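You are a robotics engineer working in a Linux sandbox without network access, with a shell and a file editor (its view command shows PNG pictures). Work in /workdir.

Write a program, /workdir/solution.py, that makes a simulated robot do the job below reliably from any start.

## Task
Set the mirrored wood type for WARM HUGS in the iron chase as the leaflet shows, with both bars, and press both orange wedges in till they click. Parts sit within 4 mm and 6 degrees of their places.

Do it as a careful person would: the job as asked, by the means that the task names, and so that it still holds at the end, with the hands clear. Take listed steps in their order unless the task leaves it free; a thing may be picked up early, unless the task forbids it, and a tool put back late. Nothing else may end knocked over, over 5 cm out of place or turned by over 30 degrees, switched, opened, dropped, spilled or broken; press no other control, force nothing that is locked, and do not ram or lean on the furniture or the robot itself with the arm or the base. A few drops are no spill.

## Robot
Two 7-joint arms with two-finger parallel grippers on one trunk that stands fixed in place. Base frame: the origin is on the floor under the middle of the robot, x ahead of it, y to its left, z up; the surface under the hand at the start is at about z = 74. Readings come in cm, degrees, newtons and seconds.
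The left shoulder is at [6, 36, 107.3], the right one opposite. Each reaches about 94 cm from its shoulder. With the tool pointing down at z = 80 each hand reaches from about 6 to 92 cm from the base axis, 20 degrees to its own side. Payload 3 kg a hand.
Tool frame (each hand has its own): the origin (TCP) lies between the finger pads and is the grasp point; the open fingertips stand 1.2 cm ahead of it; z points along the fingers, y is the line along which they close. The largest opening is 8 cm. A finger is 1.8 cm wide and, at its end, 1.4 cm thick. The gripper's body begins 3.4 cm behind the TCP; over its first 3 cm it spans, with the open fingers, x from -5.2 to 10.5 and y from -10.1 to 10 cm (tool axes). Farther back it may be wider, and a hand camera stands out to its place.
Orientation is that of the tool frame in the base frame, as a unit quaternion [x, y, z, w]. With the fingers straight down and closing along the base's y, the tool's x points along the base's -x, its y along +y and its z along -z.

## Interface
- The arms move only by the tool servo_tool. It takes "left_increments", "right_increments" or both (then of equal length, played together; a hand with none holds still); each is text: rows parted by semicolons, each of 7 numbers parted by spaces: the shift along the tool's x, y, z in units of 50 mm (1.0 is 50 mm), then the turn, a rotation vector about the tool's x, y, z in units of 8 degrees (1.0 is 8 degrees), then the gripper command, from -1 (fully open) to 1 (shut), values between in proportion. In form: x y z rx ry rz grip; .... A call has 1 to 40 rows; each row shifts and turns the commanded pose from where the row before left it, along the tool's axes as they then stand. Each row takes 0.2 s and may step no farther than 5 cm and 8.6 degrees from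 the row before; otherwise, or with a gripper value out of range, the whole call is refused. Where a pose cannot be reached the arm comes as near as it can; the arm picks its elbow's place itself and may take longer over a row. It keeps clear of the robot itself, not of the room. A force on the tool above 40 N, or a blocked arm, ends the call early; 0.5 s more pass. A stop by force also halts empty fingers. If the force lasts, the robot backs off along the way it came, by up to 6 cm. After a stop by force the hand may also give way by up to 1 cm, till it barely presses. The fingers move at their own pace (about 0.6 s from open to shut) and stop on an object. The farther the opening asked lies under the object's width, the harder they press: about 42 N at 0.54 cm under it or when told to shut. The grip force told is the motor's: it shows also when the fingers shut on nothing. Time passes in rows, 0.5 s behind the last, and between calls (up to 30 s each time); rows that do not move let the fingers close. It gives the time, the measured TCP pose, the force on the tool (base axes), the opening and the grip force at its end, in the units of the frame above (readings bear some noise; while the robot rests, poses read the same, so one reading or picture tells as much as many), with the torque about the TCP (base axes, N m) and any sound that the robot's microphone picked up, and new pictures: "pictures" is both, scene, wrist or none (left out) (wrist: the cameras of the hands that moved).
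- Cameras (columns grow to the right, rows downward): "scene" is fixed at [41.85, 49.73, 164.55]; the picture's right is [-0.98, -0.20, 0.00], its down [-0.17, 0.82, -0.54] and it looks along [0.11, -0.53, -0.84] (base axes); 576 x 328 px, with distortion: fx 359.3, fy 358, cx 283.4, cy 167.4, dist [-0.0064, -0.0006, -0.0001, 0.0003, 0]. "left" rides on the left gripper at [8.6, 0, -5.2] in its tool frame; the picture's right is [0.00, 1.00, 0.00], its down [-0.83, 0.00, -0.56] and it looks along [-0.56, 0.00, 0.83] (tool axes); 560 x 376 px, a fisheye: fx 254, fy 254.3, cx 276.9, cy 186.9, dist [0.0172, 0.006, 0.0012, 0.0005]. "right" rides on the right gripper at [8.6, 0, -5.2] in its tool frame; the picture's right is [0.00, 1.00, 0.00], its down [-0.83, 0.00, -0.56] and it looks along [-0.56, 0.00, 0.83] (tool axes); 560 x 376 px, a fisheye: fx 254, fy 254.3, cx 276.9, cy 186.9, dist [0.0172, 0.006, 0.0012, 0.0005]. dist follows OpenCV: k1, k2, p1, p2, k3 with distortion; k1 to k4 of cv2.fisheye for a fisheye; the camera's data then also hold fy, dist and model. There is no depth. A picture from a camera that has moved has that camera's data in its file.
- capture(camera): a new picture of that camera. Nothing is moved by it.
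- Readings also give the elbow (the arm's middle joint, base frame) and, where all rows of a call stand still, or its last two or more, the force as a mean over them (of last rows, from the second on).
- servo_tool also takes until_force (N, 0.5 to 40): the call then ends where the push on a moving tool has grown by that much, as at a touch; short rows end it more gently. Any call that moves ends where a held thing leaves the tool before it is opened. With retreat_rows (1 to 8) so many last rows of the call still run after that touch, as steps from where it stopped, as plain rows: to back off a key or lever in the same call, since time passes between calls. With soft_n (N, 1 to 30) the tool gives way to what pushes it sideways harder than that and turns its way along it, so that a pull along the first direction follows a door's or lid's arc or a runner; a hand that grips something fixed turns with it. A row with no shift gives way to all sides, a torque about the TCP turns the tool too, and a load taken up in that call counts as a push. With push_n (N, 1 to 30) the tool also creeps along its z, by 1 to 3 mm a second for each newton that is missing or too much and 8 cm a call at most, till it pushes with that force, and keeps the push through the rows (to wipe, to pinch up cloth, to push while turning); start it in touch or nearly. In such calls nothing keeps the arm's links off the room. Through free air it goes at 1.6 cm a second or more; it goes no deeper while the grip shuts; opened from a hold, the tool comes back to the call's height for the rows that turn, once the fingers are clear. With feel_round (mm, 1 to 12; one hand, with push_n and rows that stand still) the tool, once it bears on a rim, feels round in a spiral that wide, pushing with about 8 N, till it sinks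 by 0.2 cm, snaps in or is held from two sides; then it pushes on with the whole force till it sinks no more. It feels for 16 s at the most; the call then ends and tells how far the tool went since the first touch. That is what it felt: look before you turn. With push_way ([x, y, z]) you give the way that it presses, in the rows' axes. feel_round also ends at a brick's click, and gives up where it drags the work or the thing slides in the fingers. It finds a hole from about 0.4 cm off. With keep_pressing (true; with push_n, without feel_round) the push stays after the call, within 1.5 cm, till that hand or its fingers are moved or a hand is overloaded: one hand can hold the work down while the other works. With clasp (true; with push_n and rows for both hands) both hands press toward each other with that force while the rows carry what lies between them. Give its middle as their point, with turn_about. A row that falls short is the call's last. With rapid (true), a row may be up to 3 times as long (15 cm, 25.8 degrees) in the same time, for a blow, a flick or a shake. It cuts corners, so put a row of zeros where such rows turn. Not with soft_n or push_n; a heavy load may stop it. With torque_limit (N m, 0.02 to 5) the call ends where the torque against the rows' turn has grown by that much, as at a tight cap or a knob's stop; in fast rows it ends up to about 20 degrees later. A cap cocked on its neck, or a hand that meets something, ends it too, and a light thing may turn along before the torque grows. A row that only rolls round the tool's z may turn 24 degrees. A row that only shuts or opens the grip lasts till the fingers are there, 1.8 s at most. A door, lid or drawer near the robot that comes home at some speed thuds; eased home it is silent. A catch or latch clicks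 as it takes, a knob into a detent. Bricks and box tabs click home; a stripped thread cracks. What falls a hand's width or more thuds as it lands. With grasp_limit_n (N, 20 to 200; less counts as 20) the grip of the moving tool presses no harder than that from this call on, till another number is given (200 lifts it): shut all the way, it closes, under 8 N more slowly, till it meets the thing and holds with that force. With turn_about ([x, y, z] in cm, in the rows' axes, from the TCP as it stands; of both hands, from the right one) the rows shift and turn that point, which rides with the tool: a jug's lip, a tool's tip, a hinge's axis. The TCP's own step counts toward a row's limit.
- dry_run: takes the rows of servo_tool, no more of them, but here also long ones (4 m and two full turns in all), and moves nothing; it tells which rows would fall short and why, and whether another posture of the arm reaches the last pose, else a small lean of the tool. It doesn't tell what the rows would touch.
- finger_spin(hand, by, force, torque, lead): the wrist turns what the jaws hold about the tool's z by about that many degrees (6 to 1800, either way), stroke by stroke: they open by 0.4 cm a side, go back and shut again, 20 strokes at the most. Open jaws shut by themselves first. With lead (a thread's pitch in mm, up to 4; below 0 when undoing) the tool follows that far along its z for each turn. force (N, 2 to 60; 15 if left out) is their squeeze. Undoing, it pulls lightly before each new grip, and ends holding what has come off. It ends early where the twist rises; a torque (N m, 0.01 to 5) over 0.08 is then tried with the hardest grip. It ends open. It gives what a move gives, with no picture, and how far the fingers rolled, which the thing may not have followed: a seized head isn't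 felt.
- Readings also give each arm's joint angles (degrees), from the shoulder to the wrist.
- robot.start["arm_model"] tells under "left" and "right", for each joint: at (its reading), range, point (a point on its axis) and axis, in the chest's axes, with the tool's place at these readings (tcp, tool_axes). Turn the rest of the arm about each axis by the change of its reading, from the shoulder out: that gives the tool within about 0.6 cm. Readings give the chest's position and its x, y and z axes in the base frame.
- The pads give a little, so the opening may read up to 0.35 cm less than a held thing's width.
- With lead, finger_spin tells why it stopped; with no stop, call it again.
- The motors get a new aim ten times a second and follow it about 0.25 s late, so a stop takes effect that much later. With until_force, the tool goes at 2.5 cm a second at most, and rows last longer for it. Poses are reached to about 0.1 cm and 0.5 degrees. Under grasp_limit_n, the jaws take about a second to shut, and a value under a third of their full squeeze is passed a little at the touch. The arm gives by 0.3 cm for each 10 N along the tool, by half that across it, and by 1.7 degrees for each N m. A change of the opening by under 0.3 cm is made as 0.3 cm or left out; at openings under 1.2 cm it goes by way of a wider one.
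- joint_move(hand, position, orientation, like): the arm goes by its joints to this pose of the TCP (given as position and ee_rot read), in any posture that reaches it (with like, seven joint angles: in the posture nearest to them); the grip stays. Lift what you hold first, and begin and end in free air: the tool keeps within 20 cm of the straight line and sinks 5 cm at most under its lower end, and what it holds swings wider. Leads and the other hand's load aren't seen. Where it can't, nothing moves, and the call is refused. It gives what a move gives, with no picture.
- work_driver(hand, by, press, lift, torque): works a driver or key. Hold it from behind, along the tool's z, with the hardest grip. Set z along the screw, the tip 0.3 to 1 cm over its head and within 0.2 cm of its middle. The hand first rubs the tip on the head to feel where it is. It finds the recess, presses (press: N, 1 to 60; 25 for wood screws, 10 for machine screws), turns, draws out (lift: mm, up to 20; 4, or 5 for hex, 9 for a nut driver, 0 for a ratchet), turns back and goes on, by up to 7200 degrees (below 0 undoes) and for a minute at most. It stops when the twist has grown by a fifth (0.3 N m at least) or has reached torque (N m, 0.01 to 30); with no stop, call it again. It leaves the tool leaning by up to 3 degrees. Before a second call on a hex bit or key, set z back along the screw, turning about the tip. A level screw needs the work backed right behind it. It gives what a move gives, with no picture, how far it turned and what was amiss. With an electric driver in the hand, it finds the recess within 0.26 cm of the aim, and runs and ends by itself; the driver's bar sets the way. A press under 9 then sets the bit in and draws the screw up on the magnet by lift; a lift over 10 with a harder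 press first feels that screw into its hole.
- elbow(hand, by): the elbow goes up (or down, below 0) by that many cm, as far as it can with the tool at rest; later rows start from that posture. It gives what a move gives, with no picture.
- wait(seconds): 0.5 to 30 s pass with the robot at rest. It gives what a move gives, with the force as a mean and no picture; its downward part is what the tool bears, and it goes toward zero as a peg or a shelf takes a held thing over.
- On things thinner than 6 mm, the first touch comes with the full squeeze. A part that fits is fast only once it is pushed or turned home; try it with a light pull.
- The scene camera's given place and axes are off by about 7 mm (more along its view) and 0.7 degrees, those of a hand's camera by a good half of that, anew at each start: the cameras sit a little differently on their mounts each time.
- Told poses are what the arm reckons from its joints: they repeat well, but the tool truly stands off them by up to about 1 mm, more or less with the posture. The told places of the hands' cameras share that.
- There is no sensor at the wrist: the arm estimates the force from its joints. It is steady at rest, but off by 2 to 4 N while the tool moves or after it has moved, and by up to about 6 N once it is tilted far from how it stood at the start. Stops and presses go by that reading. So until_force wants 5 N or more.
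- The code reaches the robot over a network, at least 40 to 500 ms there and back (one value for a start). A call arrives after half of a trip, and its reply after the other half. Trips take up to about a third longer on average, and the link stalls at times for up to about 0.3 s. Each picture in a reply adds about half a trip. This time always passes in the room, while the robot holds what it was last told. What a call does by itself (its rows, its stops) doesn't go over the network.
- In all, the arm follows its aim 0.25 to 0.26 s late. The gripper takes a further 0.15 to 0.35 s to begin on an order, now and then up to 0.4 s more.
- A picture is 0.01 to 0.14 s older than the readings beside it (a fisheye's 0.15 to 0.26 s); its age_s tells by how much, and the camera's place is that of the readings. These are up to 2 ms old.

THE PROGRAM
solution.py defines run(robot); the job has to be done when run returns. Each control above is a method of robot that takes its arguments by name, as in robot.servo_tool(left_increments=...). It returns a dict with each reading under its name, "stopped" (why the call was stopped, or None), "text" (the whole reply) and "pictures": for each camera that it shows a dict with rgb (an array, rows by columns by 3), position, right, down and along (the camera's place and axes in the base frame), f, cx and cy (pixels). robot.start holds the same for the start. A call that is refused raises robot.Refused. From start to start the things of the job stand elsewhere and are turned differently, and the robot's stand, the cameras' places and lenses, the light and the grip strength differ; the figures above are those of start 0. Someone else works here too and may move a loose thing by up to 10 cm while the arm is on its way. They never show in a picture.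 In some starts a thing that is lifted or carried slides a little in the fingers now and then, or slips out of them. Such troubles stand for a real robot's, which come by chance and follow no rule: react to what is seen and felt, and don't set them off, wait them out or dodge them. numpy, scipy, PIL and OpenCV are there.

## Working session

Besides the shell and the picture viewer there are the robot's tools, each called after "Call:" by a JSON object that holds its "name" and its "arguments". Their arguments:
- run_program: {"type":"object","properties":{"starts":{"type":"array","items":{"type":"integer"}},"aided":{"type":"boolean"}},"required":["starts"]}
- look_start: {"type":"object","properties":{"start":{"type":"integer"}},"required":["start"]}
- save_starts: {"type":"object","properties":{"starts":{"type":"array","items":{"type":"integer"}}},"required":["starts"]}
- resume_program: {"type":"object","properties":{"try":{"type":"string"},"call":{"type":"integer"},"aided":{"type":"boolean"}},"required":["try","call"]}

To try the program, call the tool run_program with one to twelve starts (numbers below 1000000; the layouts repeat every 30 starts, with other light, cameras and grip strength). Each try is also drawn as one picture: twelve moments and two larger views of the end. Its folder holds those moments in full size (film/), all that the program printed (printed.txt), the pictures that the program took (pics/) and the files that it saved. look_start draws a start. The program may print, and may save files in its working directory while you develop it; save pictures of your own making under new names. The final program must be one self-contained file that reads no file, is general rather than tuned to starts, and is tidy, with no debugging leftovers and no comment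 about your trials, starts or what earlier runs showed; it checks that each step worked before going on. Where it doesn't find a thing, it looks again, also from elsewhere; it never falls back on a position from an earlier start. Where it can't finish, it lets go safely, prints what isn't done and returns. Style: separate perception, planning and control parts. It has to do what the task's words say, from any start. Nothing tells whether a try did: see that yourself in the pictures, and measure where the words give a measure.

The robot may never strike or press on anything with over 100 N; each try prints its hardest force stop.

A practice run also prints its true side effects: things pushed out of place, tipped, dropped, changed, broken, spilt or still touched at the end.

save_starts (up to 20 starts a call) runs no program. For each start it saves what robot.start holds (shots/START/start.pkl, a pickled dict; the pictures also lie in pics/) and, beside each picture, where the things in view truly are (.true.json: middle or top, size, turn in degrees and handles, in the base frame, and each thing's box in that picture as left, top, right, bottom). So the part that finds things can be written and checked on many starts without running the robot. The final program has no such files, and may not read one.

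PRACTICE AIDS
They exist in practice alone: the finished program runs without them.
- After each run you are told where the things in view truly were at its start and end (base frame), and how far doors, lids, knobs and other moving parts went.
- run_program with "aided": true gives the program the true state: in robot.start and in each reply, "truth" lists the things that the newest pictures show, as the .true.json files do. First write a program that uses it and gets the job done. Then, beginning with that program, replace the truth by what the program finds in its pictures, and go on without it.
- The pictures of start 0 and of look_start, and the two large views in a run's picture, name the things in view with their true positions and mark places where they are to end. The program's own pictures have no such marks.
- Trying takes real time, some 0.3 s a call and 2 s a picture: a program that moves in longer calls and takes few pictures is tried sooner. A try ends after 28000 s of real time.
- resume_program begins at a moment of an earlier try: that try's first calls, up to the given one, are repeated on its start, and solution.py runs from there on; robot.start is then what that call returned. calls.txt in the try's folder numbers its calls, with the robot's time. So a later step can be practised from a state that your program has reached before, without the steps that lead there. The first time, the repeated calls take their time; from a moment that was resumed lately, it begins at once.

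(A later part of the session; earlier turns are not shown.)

```bash
cd /workdir && python dev/sum.py '020*'; cat src/45_debug.py; cat src/33_bench.py
```

```text
start31 E45 J77 F18 heart M R A~ A 
     DROP A [-0. -0.  0.] ([-1.4 -0.7  0.2] -100.00 0) !234<234.6 SETBACK A DRILL> W 2 reglet 
     DROP reglet [-0.  0.  0.] ([-1.7  0.5  0.4] 89.00 90) !324<324.1 SETBACK reglet DRILL> 2 DRAG 2 reglet@ reglet 
     DROP reglet [-0.75  0.07  0.  ] ([-1.2  0.8  0.7] 98.00 5) !431<431.7 SETBACK reglet DRILL> 2 snow 
     DROP snowflake [0. 0. 0.] ([-0.4 -1.1  0.9] -77.00 33) !495<495.1 SETBACK snowflake DRILL> snow~ snow S G U H fir 
     DROP fir [-2.76  1.85  0.  ] ([-3.5  2.1  1.7] -127.00 62) !683<683.2 SETBACK fir DRILL> ? ? ? ? !757<to be made out> fir~ fir 2 stick 
     DROP foot stick [-0.04  0.98  0.  ] ([-0.4  0.   0.1] -89.00 0) !850<SETBACK foot stick DRILL> 2 leftw~ leftw^ leftw 2 rightw~ rightw^ rightw 
     DROP right wedge [-0.  0.  0.] ([0.  0.5 0.6] 89.00 23) !1083<SETBACK right wedge DRILL> 2 rightw~ rightw~ rightw^ rightw 
     DROP right wedge [-0.  0.  0.] ([-0.1  0.   0.1] -90.00 0) !1198<SETBACK right wedge DRILL> 2 P12 P19
start39 E42 J79 F5 heart !122drop heart M 
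     DROP M [-0. -0.  0.] ([-0.7 -0.4  0.2] -94.00 0) !167<167.4 SETBACK M DRILL> R A W 2 reglet 
     DROP reglet [-1.57 -0.04  0.  ] ([-1.8  0.5  0.8] -88.00 5) !299<299.6 SETBACK reglet DRILL> 2 snow S G 
     DROP G [ 0. -0.  0.] ([-1.2 -0.8  0.2] -89.00 0) !421<421.5 SETBACK G DRILL> U H fir 
     DROP fir [-1.06  1.28  0.  ] ([-0.8 -0.4  0.9] -90.00 51) !528<528.2 SETBACK fir DRILL> !550<at its place yet> 2 fir~ ? ? fir^ fir stick 
     DROP foot stick [-2.04  1.34  0.  ] ([-2.5  0.6  1.2] -94.00 0) !710<SETBACK foot stick DRILL> 2 stick 
     DROP foot stick [-0.53 -1.39  0.  ] ([-0.2 -0.8  0.7] -90.00 5) !740<SETBACK foot stick DRILL> 2 leftw~ leftw^ leftw 
     DROP left wedge [-0.37 -1.57  0.  ] ([-6.8 -1.5 -0.7] 92.00 90) !849<SETBACK left wedge DRILL> leftw~ leftw^ leftw 
     DROP left wedge [-0. -0.  0.] ([0.4 0.3 0.3] 86.00 5) !912<SETBACK left wedge DRILL> 2 leftw !934<missed the left wedge> 2 leftw~ !956drop 2 DRAG 2 leftw~ !1009<at the left wedge> leftw~ leftw^ leftw !1145<does not go in> leftw rightw~ rightw^ rightw !1314<to take the snowflake> 2 !1337<to take the snowflake> !1351<to take the snowflake> 2 !1377<to take the snowflake> 2 !1392<to take the snowflake> 2 !1421<to take the snowflake> !1434<to take the snowflake> 2 !1459<to take the snowflake> !1465<to take the snowflake> 2 !1488<to take the snowflake> !1505<to take the snowflake> 2 !1531<to take the snowflake> !1540<to take the snowflake> 2 !1562<to take the snowflake> !1579<to take the snowflake> 2 !1605<to take the snowflake> 2 !1623<to take the snowflake>
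start41 E45 J39 F19 heart M 
     DROP M [-1.12  0.21  0.  ] ([-1.  -0.2  0.2] -88.00 0) !174<174.7 SETBACK M DRILL> R A W~ W 2 reglet 
     DROP reglet [-1.55 -0.35  0.  ] ([-2.   0.1 -0. ] 93.00 0) !350<350.5 SETBACK reglet DRILL> 2 snow S~ S G~ G U H 
     DROP H [-0. -0.  0.] ([-1.9 -0.8  0.2] -86.00 0) !578<578.1 SETBACK H DRILL> 2 fir 
     DROP fir [-0.  0.  0.] ([-1.3 -0.2  1. ] -91.00 29) !637<637.2 SETBACK fir DRILL> fir~ fir 2 stick 
     DROP foot stick [-2.75  0.87  0.  ] ([-1.4  1.4  1. ] -96.00 90) !721<SETBACK foot stick DRILL> 2 stick~ stick@ stick 
     DROP foot stick [-3.66  1.87  0.  ] ([-4.8  2.6  0.5] -90.00 167) !819<SETBACK foot stick DRILL> 2 stick~ stick leftw~ leftw^ leftw 
     DROP left wedge [-0.02 -1.85  0.  ] ([ 0.2 -1.8  1.2] 98.00 24) !970<SETBACK left wedge DRILL> 2 leftw~ leftw 
     DROP left wedge [-2.49 -0.42  0.  ] ([-6.6 -0.8 -0.6] 112.00 90) !1022<SETBACK left wedge DRILL> leftw~ leftw^ leftw 2 rightw~ rightw^ rightw P19 P13
start46 E46 J152 F13 heart~ heart M~ M R A~ A W 
     DROP W [-0.21 -0.42  0.  ] ([-0.5 -0.5  0.7] -94.00 24) !384<384.3 SETBACK W DRILL> W 2 reglet 
     DROP reglet [-2.05  1.54  0.  ] ([-2.9  2.2  0.6] -88.00 5) !451<451.2 SETBACK reglet DRILL> 2 snow S~ S G~ G 
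     DROP G [-0. -0.  0.] ([-0.1 -2.3  0.2] -130.00 90) !644<644.7 SETBACK G DRILL> 2 G~ G^ G U H fir 
     DROP fir [-0.88 -1.62  0.  ] ([-0.8 -2.   1.4] -102.00 0) !857<857.7 SETBACK fir DRILL> fir stick 
     DROP foot stick [-0. -0.  0.] ([-1.1 -0.6  0.7] -95.00 50) !908<SETBACK foot stick DRILL> 2 stick~ !941<missed the foot stick> 2 !958<take the foot stick> 2 !1017<take the foot stick> 2 !1038<take the foot stick> 2 !1069<take the foot stick> 2 !1099<take the foot stick> 2 !1131<take the foot stick> 2 DRAG 2 DRAG 2 stick~ stick@ stick 
     DROP foot stick [-3.    0.71  0.  ] ([-6.5  0.1 -0.5] -91.00 180) !1316<SETBACK foot stick DRILL> 2 stick leftw~ leftw~ leftw^ leftw 
     DROP left wedge [-3.35 -1.4   0.  ] ([-5.1 -1.5 -0.7] 93.00 90) !1485<SETBACK left wedge DRILL> leftw~ leftw^ leftw 
     DROP left wedge [-0. -0.  0.] ([0.  0.4 0.7] -94.00 24) !1580<SETBACK left wedge DRILL> 2 leftw~ leftw rightw~ rightw^ rightw P15 P14
start56 E38 J75 F18 heart M~ M R !258drop R 
     DROP R [-0.  0.  0.] ([-1.4 -1.1  0.2] -103.00 0) !286<286.4 SETBACK R DRILL> A W reglet 
     DROP reglet [-0.  0.  0.] ([-2.2  0.7  0.3] -89.00 90) !428<428.9 SETBACK reglet DRILL> 2 reglet@ reglet 
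     DROP reglet [-0.  0.  0.] ([-0.4  0.7  0.6] -93.00 5) !534<534.7 SETBACK reglet DRILL> 2 snow !607drop snow S 
     DROP S [-0. -0.  0.] ([-0.6 -0.4  0.1] -93.00 0) !670<670.4 SETBACK S DRILL> G~ G 
     DROP G [-2.7  -1.58  0.  ] ([-2.3 -0.6  0.7] -117.00 17) !761<761.2 SETBACK G DRILL> G~ G U H fir 2 stick 
     DROP foot stick [-3.87 -1.88  0.  ] ([-4.8 -2.2 -0.4] 88.00 0) !971<SETBACK foot stick DRILL> 2 stick !1005<missed the foot stick> 2 DRAG stick 
     DROP foot stick [-1.63  0.09  0.  ] ([-6.1  0.1 -0.4] 86.00 180) !1071<SETBACK foot stick DRILL> stick leftw~ leftw^ leftw 
     DROP left wedge [-2.82  1.28  0.  ] ([-5.7  0.8 -0.7] 94.00 90) !1211<SETBACK left wedge DRILL> leftw~ leftw^ leftw 
     DROP left wedge [-2.98 -0.52  0.  ] ([-4.7  0.6 -0.7] -94.00 90) !1300<SETBACK left wedge DRILL> leftw~ leftw^ leftw rightw~ rightw^ rightw P16 P18
start58 E43 J59 F12 heart M R A ? W 
     DROP W [-0.  0.  0.] ([-0.5 -0.3  0.8] -91.00 21) !269<269.0 SETBACK W DRILL> W reglet 
     DROP reglet [-3.13  0.01  0.  ] ([-3.4 -0.7  0.7] -91.00 5) !316<316.3 SETBACK reglet DRILL> 2 snow S 
     DROP S [-2.16 -0.41  0.  ] ([ 0.4 -0.3  0.8] -93.00 90) !401<401.6 SETBACK S DRILL> 2 S~ ? S^ S G~ G U H fir 
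     DROP fir [-2.   -1.42  0.  ] ([-2.6 -1.5  1.4] -93.00 0) !659<659.5 SETBACK fir DRILL> fir 2 stick 
     DROP foot stick [-1.38 -0.05  0.  ] ([-0.5  0.8  0.8] 90.00 53) !715<SETBACK foot stick DRILL> 2 stick~ !749<missed the foot stick> 2 leftw~ leftw^ leftw rightw~ rightw^ rightw 
     DROP right wedge [-0.  0.  0.] ([-0.1  0.1  0.2] 90.00 0) !935<SETBACK right wedge DRILL> 2 P11 P12
import pickle, sys, time
LOG = {"n": 0, "clock": 0, "truth": []}
np.set_printoptions(suppress=True, linewidth=250, precision=2)
TRUE_NAMES = {'heart': 'heart block', 'snowflake': 'snowflake block', 'fir': 'fir block', 'reglet': 'brown reglet bar', 'foot stick': 'blue foot stick', 'left wedge': 'orange quoin wedge', 'right wedge': 'orange quoin wedge', **{c: f'letter {c.lower()} block' for c in 'MRAWSGUH'}}
def note(*a):
    def f(v):
        if isinstance(v, (float, np.floating)): return '%.2f' % v
        if isinstance(v, tuple): return '(' + ' '.join(f(x) for x in v) + ')'
        return str(v)
    with open('log.txt', 'a') as o: o.write('%6.1f ' % LOG['clock'] + ' '.join(f(v) for v in a) + '\n')
def log_reply(arm, reply, part, options):
    LOG['clock'] = reply['clock']
    if reply.get('truth'): LOG['truth'] = reply['truth']
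    note('   .', arm.side[0], part[-1].p, arm.pose.p - part[-1].p, '%.1f' % misturn(arm.pose.R, part[-1].R), 'F', arm.force,  'w', arm.opening, 'J', '%d/%d/%d' % tuple(reply[arm.side + '_joint angles'][:3]), 'E', '%d/%d' % tuple(reply[arm.side + '_elbow'][1:]), options.get('until_force', ''), (reply['stopped'] or '')[:110], reply.get('heard') or '', [l[:150] for l in reply['text'].split('\n') if 'short' in l] or '')
def log_view(arm, picture, reply):
    LOG['n'] += 1; m = arm.camera.mount
    pickle.dump((picture, arm.pose.p, arm.pose.R, reply.get('truth'), arm.opening, (m.p, m.R), LOG.get('state') and LOG['state']()), open('v%03d_%s.pkl' % (LOG['n'], arm.side), 'wb'))
    note('view', LOG['n'], arm.side)
def true_of(name, p):
    found = [t for t in LOG['truth'] if t['name'] == TRUE_NAMES[name]]
    return min(found, key=lambda t: np.linalg.norm(p - t['centre'])) if found else None
def versus(name, pose):
    t = true_of(name, pose.p)
    if not t: return ''
    lift = 0.1 if name in BLOCKS else 0
    return 'vs truth %s yaw %.1f tilt %.0f/%d' % (pose.p + lift * Z - t['centre'], wrap(heading(pose.R[:, 0]) - t['yaw'], 360 / min(2, len(SHAPES[name].twins))), angle_between(pose.R[:, 2], Z), t['tilt'])
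def log_bench(job):
    bench = job.bench
    def state():
        box = lambda b: (b.pose.p, b.pose.R, b.size)
        return dict(table=box(bench.table), board=box(bench.board), leaflet=box(bench.leaflet), chase=(bench.chase.p, bench.chase.R), form={n: (p.p, p.R) for n, p in bench.form.items()}, hand=bench.in_hand, held=job.held and (job.held.p, job.held.R),
                    loose=[(s.name, [n for n in SHAPES if SHAPES[n] is s.shape][0], s.pose.p, s.pose.R, s.score, s.detail) for s in bench.sightings])
    LOG['state'] = state
    note('BENCH', bench.board.pose.p, bench.board.size, bench.chase.p, [(s.name, round(float(s.score), 2)) for s in bench.sightings])
def log_sighting(name, s):
    if s is None: return note('SIGHT', name, 'none')
    score, pose = s.guesses[SHAPES[name]][0]
    note('SIGHT', name, score, s.detail, pose.p, heading(pose.R[:, 0]), angle_between(pose.R[:, 2], Z), versus(name, pose), [round(float(g[0]), 2) for gs in s.guesses.values() for g in gs][:5])
def log_hold(job, name, score, held):
    note('HOLD', name, score, held.p - job.held.p, turn_vector(held.R @ job.held.R.T), versus(name, job.arm.pose @ held))
def log_setting(bench, name, score, pose):
    local = SHAPES[name].twin_near(bench.chase.inverse() @ pose, PLACES[name].R)
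    note('SET', name, score, local.p - PLACES[name].p, turn_vector(local.R @ PLACES[name].R.T), versus(name, pose))


DRILL = {'on': DRILL_ON, 'plan': None}
def drill(job, name):
    """Dev only: lets a part fall over the chase to practise the recovery."""
    arm, bench = job.arm, job.bench
    if not DRILL['on']: return
    if DRILL['plan'] is None:
        rng = DRILL['rng'] = np.random.default_rng(int(arm.robot.start['pictures']['left']['rgb'].astype(int).sum()) + DRILL['on'])
        DRILL['plan'] = [rng.choice(list(FIRST_ROW)[1:]), *rng.choice(list(SECOND_ROW), 2, replace=False), rng.choice(WEDGES)] + ['reglet', 'foot stick']
        DRILL['plan'] = [str(n) for n in DRILL['plan'] if DRILL_KINDS is None or SHAPES[str(n)].kind in DRILL_KINDS]
        DRILL['plan'] += [n for n in DRILL['plan'] if n not in BLOCKS]
    if name not in DRILL['plan']: return
    DRILL['plan'].remove(name); rng = DRILL['rng']
    shift = vec(rng.uniform(-4, 0.3), rng.uniform(-2, 2), 0) * (rng.random() < 0.7)
    arm.move(Pose(arm.aim.p + shift, turn(Y, rng.uniform(-12, 12)) @ turn(Z, rng.uniform(-6, 6) * bool(shift.any())) @ arm.aim.R))
    width, arm.held_width = arm.held_width, None
    arm.grip(width + 0.7); arm.grip(width - 0.8)
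    arm.look()
    t = true_of(name, arm.pose.p)
    note('DROP', name, shift, t and (np.round(t['centre'] - bench.chase @ PLACES[name].p, 1), t['yaw'], t['tilt']))
    raise Setback('DRILL')
# --- What is known of the bench ----------------------------------------------

CHASE_SUPPORT = 0.55

# How far a part may be off its place: to the foot, sideways, in height, and in degrees.
SEATED = {"block": (0.5, 0.7, 0.25, 7), "bar": (0.35, 0.35, 0.25, 2.5), "wedge": (0.4, 0.4, 0.6, 7)}
NEARLY_SEATED = {"block": (4, 4, 0.25, 25), "bar": (4, 3.5, 1, 12), "wedge": (0, 0, 0, 0)}


class Bench:
    """The fixtures, the parts that are set (in the chase's axes) and the loose ones."""

    def __init__(self, table, board, chase, leaflet):
        self.table, self.board, self.chase, self.leaflet = table, board, chase, leaflet
        self.form, self.sightings, self.in_hand = {}, [], None
        self.awkward = []

    @property
    def height(self):
        return top_of(self.table)

    def leaflet_floor(self):
        """The part of the table that the leaflet stands on."""
        foot = self.leaflet.pose @ (self.leaflet.size * (-0.5, 0, 0.5))
        side = LEAFLET_SIZE[0] / 2 + 1
        frame = Pose(foot, turn(Z, heading(self.leaflet.pose.R[:, 1]) - 90))
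        return span((-0.5, 25), (-side, side), (0, 1)).moved(frame)

    def floor_screen(self):
        """Covers the wooden floor that shows past the table's front edge."""
        return Box(self.table.pose @ Pose(-self.table.size[0] * X), self.table.size)

    def chase_solids(self):
        return [box.moved(self.chase) for box in CHASE_SOLIDS]

    def form_solids(self, without=None):
        return [box for name, pose in self.form.items() if name != without
                for box in SHAPES[name].solids_at(self.chase @ pose)]

    def hiding(self):
        """What can stand between a camera and a part in the chase."""
        return self.form_solids() + self.chase_solids()[1:]

    def lookalikes(self, colour, view):
        """The floor and the set parts that could be taken for this colour; from afar, inked type looks orange."""
        alike = ["blue"] if colour == "blue" else ["brown", "orange", "wood"]
        if colour == "orange" and view.detail(self.chase.p) > CLOSE - 1:
            alike.remove("wood")
        return [self.floor_screen()] + [box.grown(0.1) for name, pose in self.form.items() if SHAPES[name].colour in alike
                                        for box in SHAPES[name].solids_at(self.chase @ pose)]

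    def form_faces(self):
        """Thin plates on the parts that are set."""
        return [Box(self.chase @ pose @ Pose((SHAPES[name].size[2] + RELIEF) / 2 * Z), (*SHAPES[name].size[:2], RELIEF))
                for name, pose in self.form.items()]

    def things(self, without=None):
        """All that stands on the table, with margins for how well it is known."""
        boxes = [self.leaflet.grown(1.0), *self.chase_solids(), *self.form_solids(without)]
        for sighting in self.sightings:
            if without is None or sighting.name != without:
                margin = 0.1 if sighting.detail > CLOSE else 0.5
                boxes += [box.grown((margin, margin, 0.1)) for box in sighting.solids()]
        return boxes

    def obstacles(self, without=None):
        return [self.table, self.board.grown((0.3, 0.3, 0)), *self.things(without)]

    def ground(self, point):
        """The height of the level surface under a point."""
        levels = (self.board, self.chase_solids()[0])
        return max([self.height] + [top_of(box) for box in levels if box.covers(point, 0.3)])

    def uneven(self, points, radius):
        """Whether something at these points could lean on the chase or the board's edge."""
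        at_edge = self.board.covers(points, radius).any() and not self.board.covers(points, -radius).all()
        return at_edge or self.chase_solids()[0].covers(points, radius).any()

    def headroom(self, shape, pose):
        """How far a part is above whatever would bear it."""
        points = pose @ np.vstack([shape.vertices, shape.edges[:, :3]])
        floor = np.full(len(points), self.height)
        for box in (self.board, *self.chase_solids(), *self.form_solids()):
            under = box.covers(points, -0.1) & (points[:, 2] > top_of(box) - 0.7)
            floor = np.where(under, np.maximum(floor, top_of(box)), floor)
        return float((points[:, 2] - floor).min())

    def may_lean(self, shape, score, pose):
        """Whether one view leaves doubt about how a part lies."""
        uneven = self.uneven(np.vstack([pose.p, pose @ shape.vertices]), 0.8)
        return score < 0.72 or uneven and (shape.kind != "block" or score < 0.88)

    def was_awkward(self, name, pose):
        """Whether the part has lain like this before and had to be moved."""
        return any(other == name and np.linalg.norm(pose.p - before.p) < 5
                   and misturn(SHAPES[name].twin_near(pose, before.R).R, before.R) < 20 for other, before in self.awkward)

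    def sighting(self, name):
        return next((s for s in self.sightings if s.name == name), None)

    def forget(self, name):
        self.form.pop(name, None)
        self.sightings = [s for s in self.sightings if s.name != name]

    def expect(self, name, pose):
        """Notes where a part has probably come to lie."""
        self.forget(name)
        self.sightings.append(Sighting({SHAPES[name]: [(0.9, pose)]}))
        self.sightings[-1].name = name

    def offset(self, name, pose):
        """A pose in the chase's axes, its distance from the part's place along them, and its misturn."""
        local = SHAPES[name].twin_near(self.chase.inverse() @ pose, PLACES[name].R)
        return local, np.abs(local.p - PLACES[name].p), misturn(local.R, PLACES[name].R)

    def seat(self, name, pose):
        """Counts the part as set if it lies flat at its place; its neighbours close what gap is left."""
        local, distance, angle = self.offset(name, pose)
        *slack, play = SEATED[SHAPES[name].kind]
        seated = (distance < slack).all() and angle < play
        if seated:
            self.forget(name)
            self.form[name] = local
        return seated

    def needs_sliding(self, name, pose):
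        """Whether the part stands in the chase the right way round, near its place."""
        _, distance, angle = self.offset(name, pose)
        *slack, play = NEARLY_SEATED[SHAPES[name].kind]
        return (distance < slack).all() and angle < play

    def notice(self, view, sought=None):
        """Takes in what a picture shows; the sought part has to be found in it anew."""
        names = [name for name in PLACES if name not in self.form and name != self.in_hand]
        before = {s.name: s.pose.p for s in self.sightings}
        self.sightings = [s for s in self.sightings if not (sought and s.name == sought) and not gone(view, s)]
        standing = {s.name for s in self.sightings if not s.fallen()}
        missing = [BLOCKS[name] for name in names if name in BLOCKS and name not in standing]
        fresh = sight_parts(view, self, list(dict.fromkeys(SHAPES[name] for name in names)), missing)
        for new in fresh:
            rivals = [old for old in self.sightings if old.overlaps(new)]
            if all(old.worth() < 1.15 * new.worth() for old in rivals if old.name or old in fresh):
                self.sightings = [old for old in self.sightings if old not in rivals] + [new]
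        self.hand_out(names, before)

    def hand_out(self, names, before):
        """Gives each name to one sighting; between equals, to the one nearest to where it was."""
        merit = np.zeros((len(names), len(self.sightings)))
        for j, sighting in enumerate(self.sightings):
            sighting.name = None
            for i, name in enumerate(names):
                if SHAPES[name] in sighting.guesses:
                    away = np.linalg.norm(sighting.pose.p - before.get(name, self.chase @ PLACES[name].p))
                    merit[i, j] = (sighting.guesses[SHAPES[name]][0][0] - 0.2 * sighting.fallen()
                                   + 0.02 / (1 + away) + 0.03 * (name == WEDGES[0]))
        for i, j in zip(*linear_sum_assignment(merit, maximize=True)):
            if merit[i, j] > 0:
                self.sightings[j].name = names[i]
        self.sightings = [s for s in self.sightings if s.name or s.shape.kind != "bar"]

    def track_chase(self, view):
        """Measures the chase anew, as it is loose; false if the picture does not show it there."""
        chase, support = fit_chase(view, self.chase, self.form_solids() + view.load)
        note("chase", chase.p - self.chase.p, heading(chase.R[:, 0]), support)  #dbg
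        if support > CHASE_SUPPORT:
            self.chase = chase
        return support > CHASE_SUPPORT


def find_bench(views, height):
    board = find_board(views, height + BOARD)
    chase = board and find_chase(views, board)
    leaflet = board and find_leaflet(sorted(views, key=lambda view: -view.tool.p[2])[:4], board)
    return Bench(find_table(views, board), board, chase, leaflet) if chase and leaflet else None


def gone(view, sighting):
    """Whether the picture plainly shows that a part is no longer where it was seen."""
    middle = sighting.pose.p
    if view.detail(middle) < FAR + 1 or not in_full_view(view, middle, 2.5):
        return False
    points = sighting.pose @ (sighting.shape.vertices * 0.3)
    return read(view.surface(sighting.shape.colour), view.project(points)[None]).mean() < 0.1
```

```bash
cd /workdir && grep -n "DRILL\|SETBACK\|PICK\|DRAG\|TWO\|PRESSED\|SET " runs/020_start39/log.txt | cut -c1-220 | tail -70
```

```text
640: 786.8 SET U 0.90 [-0.06 -0.01 -0.  ] [-0.03 -0.24 -0.03] vs truth [-0.01  0.01 -0.1 ] yaw 0.0 tilt 0/0
641: 786.8 SET H 0.89 [-0.04 -0.04 -0.  ] [-0.03 -0.24  0.08] vs truth [ 0.01 -0.03 -0.09] yaw 0.2 tilt 0/0
642: 786.8 SET fir 0.99 [-0.02 -0.19 -0.  ] [-0.02 -0.24  0.19] vs truth [ 0.04 -0.02 -0.1 ] yaw 0.3 tilt 0/0
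647: 791.1 PICK left wedge left move [46.91 15.49 76.28] ([-0. -0.  0.] -37.56) 50.00
663: 809.6 PICK left wedge left tip [44.82 12.22 76.2 ] ([-0.4 50.   0. ] 0.46) 0.00
681: 837.5 PICK left wedge left set [47.72  8.23 77.13] ([ 0. -0.  0.] 0.01) 0.00
693: 849.5 SETBACK left wedge DRILL
700: 854.6 PICK left wedge left move [48.68 10.82 76.28] ([-0.    0.01  0.  ] 1.60) 50.00
716: 872.9 PICK left wedge left tip [44.79  8.23 76.2 ] ([-0.16 49.99  0.  ] 0.19) 0.00
734: 900.1 PICK left wedge left set [47.73  8.23 77.13] ([-0.  0.  0.] -0.16) 0.00
746: 912.4 SETBACK left wedge DRILL
756: 927.4 TWO left wedge 0.31 [56.07 14.58 78.57] vs truth [0.17 1.98 2.27] yaw 1.3 tilt 11/5
757: 927.4 PICK left wedge left set [55.99 14.3  80.09] ([10.5 -2.9  0. ] -2.97) 0.01
761: 934.5 SETBACK left wedge the fingers missed the left wedge
771: 945.3 TWO left wedge 0.47 [55.59 12.52 77.1 ] vs truth [-0.31 -0.08  0.8 ] yaw 3.2 tilt 77/5
772: 945.3 PICK left wedge left move [55.2  12.49 78.06] ([  1.73 -16.64   0.  ] -1.11) 56.00
777: 956.0 SETBACK left wedge stopped in row 2 (left hand): the held thing left the tool; the commanded pose is now the measured one
791: 980.0 TWO left wedge 0.53 [55.66 12.74 76.64] vs truth [-0.24  0.14  0.34] yaw -0.3 tilt 146/6
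792: 980.0 DRAG left wedge left [56.22 12.75 78.67] [-0.13 -1.79  0.12]
805:1003.1 TWO left wedge 0.62 [55.7  12.63 76.72] vs truth [-0.1   0.03  0.52] yaw -0.7 tilt 152/3
806:1003.1 PICK left wedge left move [55.85 12.64 78.27] ([-1.12 -1.71  0.  ] -4.69) 59.00
809:1009.0 SETBACK left wedge the fingers met something at the left wedge
820:1020.1 PICK left wedge left move [49.56 10.48 76.28] ([-0.  0.  0.] 23.84) 50.00
836:1043.6 PICK left wedge left tip [44.9   8.25 76.2 ] ([ 0.32 50.   -0.  ] -0.36) 0.00
854:1070.5 PICK left wedge left set [47.66  8.23 77.13] ([ 0. -0.  0.] -0.15) 0.00
937:1145.3 SETBACK left wedge the left wedge does not go in
949:1156.7 PICK left wedge left set [49.86  8.23 77.12] ([-0. -0.  0.] -0.28) 0.00
1019:1224.3 SET left wedge 0.76 [ 0.02 -0.08 -0.01] [ 0.02 -0.2   0.19] vs truth [ 0.19 -0.09 -0.16] yaw 0.2 tilt 0/0
1026:1234.0 PICK right wedge right move [50.69 -1.33 76.28] ([-0.  0.  0.] -174.54) 50.00
1044:1263.0 PICK right wedge left tip [44.72  4.22 76.2 ] ([-0.16 50.    0.  ] 0.18) 0.00
1062:1290.3 PICK right wedge left set [47.49  6.26 77.13] ([ 0.  0. -0.] 0.22) 0.00
1080:1307.2 SET right wedge 0.81 [-0.11  0.02  0.19] [-0.36 -1.29  0.77] vs truth [ 0.06 -0.05  0.04] yaw 0.1 tilt 1/0
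1085:1309.8 SET heart 1.01 [-0.06 -0.03  0.02] [ 0.03 -0.23 -0.15] vs truth [ 0.01  0.01 -0.1 ] yaw 0.0 tilt 0/0
1086:1309.8 SET M 0.91 [-0.07 -0.12  0.02] [ 0.04 -0.23  0.35] vs truth [ 0.01  0.02 -0.1 ] yaw 0.5 tilt 0/0
1087:1309.8 SET R 0.88 [-0.04 -0.15  0.02] [ 0.03 -0.23 -0.2 ] vs truth [ 0.04 -0.01 -0.1 ] yaw -0.0 tilt 0/0
1088:1309.8 SET A 0.89 [-0.03 -0.18  0.01] [ 0.03 -0.23  0.2 ] vs truth [ 0.06 -0.04 -0.1 ] yaw -0.6 tilt 0/0
1089:1309.8 SET W 0.92 [-0.04 -0.19  0.01] [ 0.02 -0.23  0.57] vs truth [-0.03 -0.05 -0.1 ] yaw 0.7 tilt 0/0
1090:1309.8 SET snowflake 0.88 [-0.12  0.23  0.65] [27.73  0.04 -0.44] vs truth [-0.05  0.06  0.05] yaw -1.5 tilt 28/29
1091:1309.8 SET S 0.94 [-0.05 -0.07 -0.  ] [ 0.04 -0.23 -0.53] vs truth [ 0.02  0.01 -0.1 ] yaw -1.4 tilt 0/0
1092:1309.8 SET G 0.91 [-0.06 -0.13 -0.  ] [ 0.04 -0.23 -0.72] vs truth [ 0.02  0.05 -0.1 ] yaw -0.6 tilt 0/0
1093:1309.8 SET U 0.90 [-0.07 -0.15 -0.01] [ 0.04 -0.23 -0.17] vs truth [ 0.02  0.02 -0.1 ] yaw -0.0 tilt 0/0
1094:1309.8 SET H 0.90 [-0.05 -0.21 -0.01] [ 0.03 -0.23 -0.03] vs truth [ 0.05 -0.03 -0.1 ] yaw 0.1 tilt 0/0
1095:1309.8 SET fir 0.98 [-0.04 -0.21 -0.01] [ 0.03 -0.23  0.04] vs truth [-0.03  0.01 -0.1 ] yaw 0.2 tilt 0/0
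1100:1314.5 SETBACK snowflake there is no way to take the snowflake
1114:1337.7 TWO snowflake 0.85 [59.2  14.51 76.61] vs truth [0.   0.01 0.01] yaw -0.9 tilt 27/29
1115:1337.7 SETBACK snowflake there is no way to take the snowflake
1126:1351.1 SETBACK snowflake there is no way to take the snowflake
1144:1377.1 TWO snowflake 0.85 [59.21 14.55 76.6 ] vs truth [0.01 0.05 0.  ] yaw -0.9 tilt 28/29
1145:1377.1 SETBACK snowflake there is no way to take the snowflake
1157:1392.7 TWO snowflake 0.82 [59.15 14.55 76.61] vs truth [-0.05  0.05  0.01] yaw -1.3 tilt 28/29
1158:1392.7 SETBACK snowflake there is no way to take the snowflake
1174:1421.3 TWO snowflake 0.84 [59.14 14.48 76.6 ] vs truth [-0.06 -0.02 -0.  ] yaw -1.3 tilt 25/29
1175:1421.3 SETBACK snowflake there is no way to take the snowflake
1186:1434.5 SETBACK snowflake there is no way to take the snowflake
1204:1459.0 TWO snowflake 0.85 [59.22 14.56 76.6 ] vs truth [ 0.02  0.06 -0.  ] yaw -0.8 tilt 28/29
1205:1459.0 SETBACK snowflake there is no way to take the snowflake
1212:1465.7 SETBACK snowflake there is no way to take the snowflake
1226:1488.3 TWO snowflake 0.81 [59.16 14.51 76.65] vs truth [-0.04  0.01  0.05] yaw -1.8 tilt 26/29
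1227:1488.3 SETBACK snowflake there is no way to take the snowflake
1238:1505.2 SETBACK snowflake there is no way to take the snowflake
1256:1531.3 TWO snowflake 0.81 [59.14 14.56 76.59] vs truth [-0.06  0.06 -0.01] yaw -0.8 tilt 27/29
1257:1531.3 SETBACK snowflake there is no way to take the snowflake
1264:1540.1 SETBACK snowflake there is no way to take the snowflake
1278:1562.8 TWO snowflake 0.81 [59.18 14.52 76.61] vs truth [-0.02  0.02  0.01] yaw -1.9 tilt 27/29
1279:1562.8 SETBACK snowflake there is no way to take the snowflake
1290:1579.6 SETBACK snowflake there is no way to take the snowflake
1308:1605.0 TWO snowflake 0.79 [59.25 14.53 76.6 ] vs truth [0.05 0.03 0.  ] yaw -1.2 tilt 28/29
1309:1605.0 SETBACK snowflake there is no way to take the snowflake
1321:1623.2 TWO snowflake 0.84 [59.16 14.57 76.61] vs truth [-0.04  0.07  0.01] yaw -1.1 tilt 28/29
1322:1623.2 SETBACK snowflake there is no way to take the snowflake
```

View /workdir/runs/020_start39/film.png

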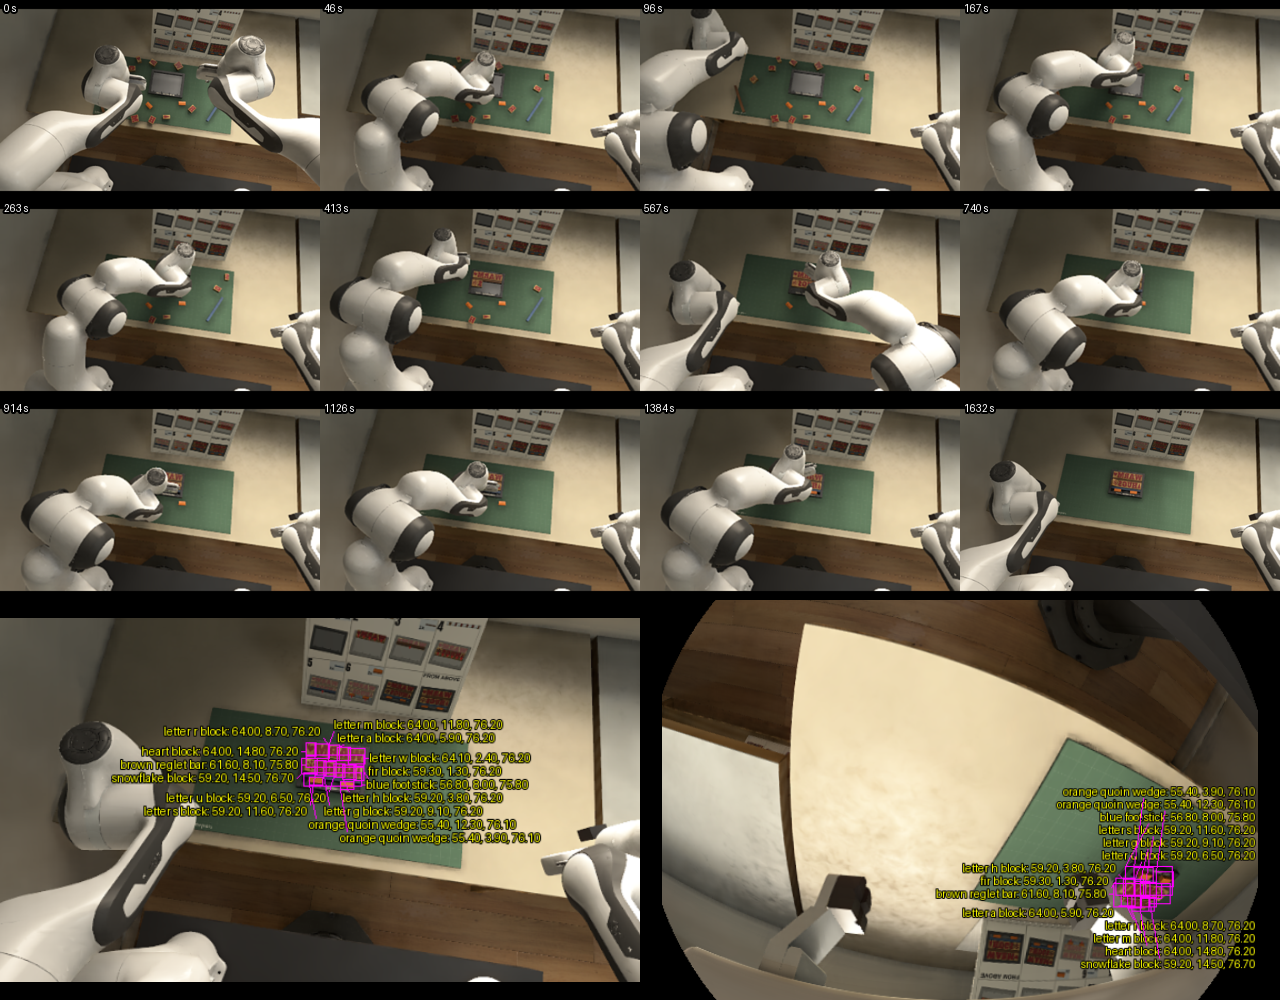

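```bash
cd /workdir && sed -n 740,812p runs/020_start39/log.txt | cut -c1-230; cat dev/lib.py
```

```text
 909.0    . l [55.4  12.29 80.99] [-0.02 -0.03 -0.02] 0.5 F [-0.1  1.3  0.5] w 3.52 J 16/25/6 E 29/132    
 910.4    . l [55.4  12.28 80.98] [-0.02  0.07 -0.03] 0.5 F [0.  1.1 0.4] w 4.22 J 16/25/6 E 29/132    
 911.6    . l [55.4  12.28 80.98] [-0.02  0.07 -0.03] 0.5 F [-0.1  1.4  0.4] w 2.72 J 16/25/6 E 29/132    
 912.4    . l [55.4  12.28 80.98] [-0.02  0.07 -0.03] 0.5 F [0.  1.2 0.4] w 2.72 J 16/25/6 E 29/132    
 912.4 view 102 left
 912.4 DROP left wedge [-0. -0.  0.] ([0.4 0.3 0.3] 86.00 5)
 912.4 SETBACK left wedge DRILL
 913.6    . l [55.4  12.28 80.98] [-0.02  0.07 -0.03] 0.5 F [-0.1  1.2  0.2] w 3.72 J 16/25/6 E 29/132    
 914.8    . l [55.4  12.28 82.98] [ 0.04  0.02 -0.06] 0.5 F [ 0.6  2.7 -0.8] w 3.72 J 15/22/8 E 29/133    
 921.2    . l [55.71 12.36 82.45] [ 0.01  0.03 -0.  ] 0.5 F [ 0.1  2.  -0.2] w 8.01 J -11/30/35 E 35/131    
 922.0    . l [55.71 12.37 82.45] [0.02 0.02 0.01] 0.5 F [ 0.1  2.  -0.3] w 8.01 J -11/30/35 E 35/131    
 922.0 view 103 left
 922.0 SIGHT left wedge 0.77 17.36 [55.92 12.47 76.24] 85.48 6.01 vs truth [ 0.02 -0.13 -0.06] yaw -0.5 tilt 6/5 [0.77, 0.77, 0.63, 0.51, 0.47]
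 926.6    . l [55.92 12.47 82.74] [-0.    0.01  0.02] 0.5 F [0.4 1.3 0.3] w 8.01 J 4/25/20 E 31/132    
 927.4    . l [55.92 12.47 82.74] [-0.    0.02  0.02] 0.4 F [0.4 1.2 0.5] w 8.01 J 4/25/20 E 31/132    
 927.4 view 104 left
 927.4 TWO left wedge 0.31 [56.07 14.58 78.57] vs truth [0.17 1.98 2.27] yaw 1.3 tilt 11/5
 927.4 PICK left wedge left set [55.99 14.3  80.09] ([10.5 -2.9  0. ] -2.97) 0.01
 931.6    . l [55.99 14.3  82.29] [-0.03  0.05 -0.02] 0.7 F [ 0.6  1.3 -0.5] w 5.41 J 13/25/11 E 29/132    
 933.4    . l [55.99 14.3  80.09] [0.03 0.04 0.03] 0.3 F [-0.9  1.1 -0.5] w 5.41 J 14/27/9 E 29/131 8   
 934.5    . l [55.99 14.3  80.09] [0.02 0.04 0.02] 0.3 F [-0.8  0.9 -0.3] w 2.81 J 14/27/9 E 29/131    
 934.5 SETBACK left wedge the fingers missed the left wedge
 935.5    . l [55.99 14.3  80.09] [-0.07  0.06  0.02] 0.3 F [-0.7  0.4 -0.1] w 3.40 J 14/27/9 E 29/131    
 936.5    . l [55.99 14.3  82.97] [-0.05  0.06  0.02] 0.3 F [0.6 1.5 0.7] w 3.40 J 13/24/11 E 29/132    
 938.4    . l [56.07 14.58 85.07] [0.05 0.06 0.01] 0.6 F [ 1.1  1.3 -0.2] w 7.97 J 9/20/13 E 31/133    
 939.2    . l [56.08 14.59 85.07] [ 0.04  0.05 -0.  ] 0.4 F [ 1.2  1.3 -0.1] w 7.97 J 9/20/13 E 31/133    
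 939.2 view 105 left
 939.2 SIGHT left wedge 0.70 14.24 [56.32 12.73 75.65] -88.74 75.45 vs truth [ 0.42  0.13 -0.65] yaw 5.3 tilt 75/5 [0.7, 0.69, 0.69, 0.69, 0.68]
 944.5    . l [56.32 12.73 82.15] [0.02 0.01 0.02] 0.4 F [0.5 1.  0.3] w 7.97 J -9/30/32 E 35/131    
 945.3    . l [56.33 12.73 82.15] [ 0.01 -0.01  0.01] 0.4 F [0.6 1.4 0.3] w 7.97 J -9/30/32 E 35/131    
 945.3 view 106 left
 945.3 TWO left wedge 0.47 [55.59 12.52 77.1 ] vs truth [-0.31 -0.08  0.8 ] yaw 3.2 tilt 77/5
 945.3 PICK left wedge left move [55.2  12.49 78.06] ([  1.73 -16.64   0.  ] -1.11) 56.00
 951.9    . l [55.2  12.49 80.26] [ 0.   -0.05  0.02] 0.5 F [1.2 0.5 0.7] w 5.37 J 27/26/-5 E 26/132    
 953.6    . l [55.2  12.49 78.06] [-0.03  0.03 -0.01] 0.4 F [0.5 0.7 0.9] w 5.37 J 28/29/-7 E 25/130 8   
 955.0    . l [55.2  12.49 78.06] [-0.04  0.07 -0.02] 0.4 F [-0.1  3.2  1.5] w 3.50 J 28/29/-7 E 25/130    
 956.0    . l [55.2  12.49 80.97] [0.   0.04 0.05] 0.6 F [0.6 0.8 0.9] w 2.81 J 25/24/-3 E 27/132  stopped in row 2 (left hand): the held thing left the tool; the commanded pose is now the measured one  
 956.0 SETBACK left wedge stopped in row 2 (left hand): the held thing left the tool; the commanded pose is now the measured one
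 957.0    . l [55.2  12.53 81.02] [0.01 0.   0.  ] 0.1 F [0.7 1.3 0.3] w 4.51 J 25/24/-3 E 27/132    
 958.1    . l [55.2  12.53 83.02] [-0.06  0.03  0.01] 0.1 F [1.1 1.6 1. ] w 4.51 J 23/21/0 E 28/133    
 961.2    . l [55.17 12.55 89.97] [-0.02 -0.01  0.  ] 0.0 F [-0.5  1.3 -1.3] w 4.51 J 18/11/6 E 30/136    
 963.9    . l [ 40.  42. 100.] [-0.02  0.    0.01] 0.2 F [-0.2  1.   1.1] w 4.51 J -9/-30/0 E 34/138 UNWIND   
 968.4    . r [55.63 12.48 82.15] [ 0.11 -0.06 -0.1 ] 0.4 F [-1.6  0.5  1. ] w 8.01 J 28/45/19 E -20/123    
 969.9    . r [55.73 12.42 82.06] [-0.   -0.   -0.01] 0.4 F [-1.5  0.5  0.9] w 8.01 J 28/45/19 E -20/123    
 969.9 view 107 right
 969.9 SIGHT left wedge 0.61 15.21 [55.79 11.73 77.36] -156.61 87.01 vs truth [-0.11 -0.87  1.06] yaw -62.6 tilt 87/6 [0.61, 0.48, 0.48, 0.47, 0.46]
 972.5    . r [55.73 12.42 89.97] [ 0.04 -0.02  0.  ] 0.4 F [-1.2  1.5  0.4] w 8.01 J 26/38/21 E -21/127    
 975.2    . r [ 40. -42. 100.] [-0.02  0.    0.03] 0.1 F [-0.5  0.7 -0.2] w 8.01 J -9/-31/0 E -34/138 UNWIND   
 978.5    . l [55.79 11.73 83.86] [ 0.07  0.17 -0.07] 0.3 F [1.5 1.3 0.2] w 8.01 J 12/23/13 E 29/133    
 980.0    . l [55.85 11.88 83.8 ] [ 0.02 -0.07 -0.11] 0.3 F [1.9 0.7 0.9] w 8.01 J 12/23/13 E 29/133    
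 980.0 view 108 left
 980.0 TWO left wedge 0.53 [55.66 12.74 76.64] vs truth [-0.24  0.14  0.34] yaw -0.3 tilt 146/6
 980.0 DRAG left wedge left [56.22 12.75 78.67] [-0.13 -1.79  0.12]
 985.6    . l [56.22 12.75 80.17] [-0.02 -0.06 -0.06] 0.3 F [ 1.7  1.2 -0.4] w 0.00 J 8/28/15 E 30/131    
 989.0    . l [56.22 12.75 77.97] [ 0.05 -0.11  0.57] 0.3 F [1.3 1.4 0.1] w 0.00 J 9/31/14 E 30/130 6 stopped in row 14 (left hand): the force on the tool changed by as much as was asked; the commanded pose now l  
 990.2    . l [56.22 12.75 78.34] [ 0.05 -0.09  0.12] 0.3 F [2.3 1.2 2.9] w 0.00 J 9/31/14 E 30/130    
 992.8    . l [56.08 10.96 78.47] [ 0.01 -0.04 -0.04] 0.4 F [1.3 2.8 1. ] w 0.00 J 10/31/14 E 29/129    
 994.2    . l [56.08 10.96 82.47] [ 0.06 -0.03  0.  ] 0.3 F [-0.3  1.7 -0.4] w 0.00 J 8/26/16 E 30/131    
 996.4    . l [55.53 10.95 83.26] [-0.04 -0.09 -0.02] 0.3 F [0.  0.9 1.4] w 7.99 J 2/26/23 E 31/132    
 997.1    . l [55.51 10.92 83.25] [-0.02 -0.02 -0.04] 0.4 F [-0.2  1.1  1.2] w 7.99 J 2/26/23 E 31/132    
 997.1 view 109 left
 997.1 SIGHT left wedge 0.55 16.13 [55.36 12.4  75.95] 85.87 180.00 vs truth [-0.44 -0.2  -0.25] yaw -0.1 tilt 180/3 [0.55, 0.55, 0.54, 0.54, 0.54]
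1002.3    . l [55.36 12.4  82.45] [-0.03 -0.1  -0.1 ] 0.2 F [1.7 0.6 0.6] w 7.99 J 24/23/1 E 27/132    
1003.1    . l [55.35 12.37 82.43] [-0.01 -0.02 -0.04] 0.2 F [1.7 0.7 0.3] w 7.99 J 24/23/1 E 27/132    
1003.1 view 110 left
1003.1 TWO left wedge 0.62 [55.7  12.63 76.72] vs truth [-0.1   0.03  0.52] yaw -0.7 tilt 152/3
1003.1 PICK left wedge left move [55.85 12.64 78.27] ([-1.12 -1.71  0.  ] -4.69) 59.00
1006.9    . l [55.85 12.64 80.47] [-0.01  0.01 -0.07] 0.5 F [ 0.5  1.1 -0.2] w 5.39 J 23/26/1 E 27/131    
1009.0    . l [55.85 12.64 78.27] [0.1  0.06 0.51] 0.6 F [1.9 1.3 3.5] w 5.41 J 23/29/1 E 26/130 8 stopped in row 6 (left hand): the force on the tool changed by as much as was asked; the commanded pose now li  
1009.0 SETBACK left wedge the fingers met something at the left wedge
1010.1    . l [55.85 12.64 78.78] [ 0.03 -0.02  0.08] 0.4 F [1.1 0.8 4.2] w 5.98 J 23/28/1 E 26/131    
1011.3    . l [55.85 12.64 82.97] [-0.02  0.04 -0.03] 0.2 F [0.7 0.8 0.7] w 6.00 J 23/23/1 E 27/133    
1015.9    . l [55.7  12.63 83.22] [0.03 0.01 0.01] 0.4 F [1.1 1.8 0.2] w 8.01 J 0/25/24 E 32/132    
import glob,pickle,sys,time,os
sys.path.insert(0,'/workdir/dev')
DRILL_ON=0; DRILL_KINDS=None
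for _f in sorted(glob.glob('/workdir/src/*.py')): exec(compile(open(_f).read(),_f,'exec'))
from cam import load,save
np.set_printoptions(suppress=True,linewidth=200,precision=2)
def getview(f,cams):
    d=load(f); pic,p,R,T=d[:4]; op=d[4] if len(d)>4 else 8
    side='left' if 'left' in f.split('/')[-1] else 'right'
    tool=Pose(p,R); v=View(pic,cams[side],tool,hand_solids(tool,op)); v.truth=T; return v
def alltruth(s):
    T={}
    for t in [t for f in glob.glob(f'/workdir/runs/011_start{s}/survey*.pkl') for t in load(f)[3]]:
        T[t['name']+(str(round(t['centre'][0]/2))+str(round(t['centre'][1]/2)) if 'wedge' in t['name'] else '')]=t
    return T
def draw(v,items,scale=2,gain=1.4):
    im=cv2.resize(np.clip(v.lens['rgb']*gain,0,255).astype(np.uint8),None,fx=scale,fy=scale,interpolation=cv2.INTER_CUBIC)
    for P,c in items:
        for q in v.project(P).reshape(-1,2): cv2.circle(im,tuple(np.round((q+.5)*scale-.5).astype(int).tolist()),1,c,-1)
    return im
TN={'heart block':'heart','snowflake block':'snowflake','fir block':'fir','brown reglet bar':'reglet','blue foot stick':'foot stick',**{f'letter {c.lower()} block':c for c in 'MRAWSGUH'}}
def getcams(s):
    cams={'left':Camera(),'right':Camera()}
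    for k in cams:
        f=f'/workdir/tmp/mount_{s}_{k}.pkl'
        if os.path.exists(f): cams[k].mount=Pose(*load(f))
    return cams
def crop(v,p,items,r=60,scale=3,gain=1.4):
    im=draw(v,items,scale,gain); c=((v.project(p)+.5)*scale).astype(int); im=np.pad(im,((r*scale,)*2,(r*scale,)*2,(0,0)))
    c=np.clip(c,0,[im.shape[1]-2*r*scale,im.shape[0]-2*r*scale])
    return im[c[1]:c[1]+2*r*scale,c[0]:c[0]+2*r*scale].copy()
def sheet(tiles,n):
    tiles=list(tiles); tiles+=[tiles[0]*0]*(-len(tiles)%n)
    return np.vstack([np.hstack(tiles[i:i+n]) for i in range(0,len(tiles),n)])
def getbench(s):
    cams=getcams(s)
    V=[getview(f,cams) for f in sorted(glob.glob(f'/workdir/runs/011_start{s}/survey*.pkl'))]
    b=find_board(V,74.6); return cams,V,Bench(find_table(V,b),b,find_chase(V,b),find_leaflet(V[2:4],b))

def restore(run,n):
    f=glob.glob(f'/workdir/runs/{run}/v{n:03d}_*.pkl')[0]; pic,p,R,T,op,m,S=load(f)
    cam=Camera(); cam.mount=Pose(*m); tool=Pose(p,R); v=View(pic,cam,tool,hand_solids(tool,op)); v.truth=T; v.opening=op
    if not S: return v,None
    bx=lambda k: Box(Pose(*S[k][:2]),S[k][2])
    B=Bench(bx('table'),bx('board'),Pose(*S['chase']),bx('leaflet')); B.form={n:Pose(*q) for n,q in S['form'].items()}; B.in_hand=S['hand']
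    for name,sh,p,R,sc,de in S['loose']:
        s=Sighting({SHAPES[sh]:[(sc,Pose(p,R))]},de); s.name=name; B.sightings.append(s)
    if S.get('held'): v.held=Pose(*S['held']); v.load=SHAPES[B.in_hand].solids_at(tool@v.held) if B.in_hand else []
    return v,B
def edgepts(v,pose,edges,solids=()):
    P=pose@edges[:,:3]; ray=unit(v.pose.p-P); f=np.maximum((ray*(edges[:,6:9]@pose.R.T)).sum(1),(ray*(edges[:,9:12]@pose.R.T)).sum(1))
    return P[(f>0)&v.shows(P,solids)]
def nviews(run): return len(glob.glob(f'/workdir/runs/{run}/v*.pkl'))
```

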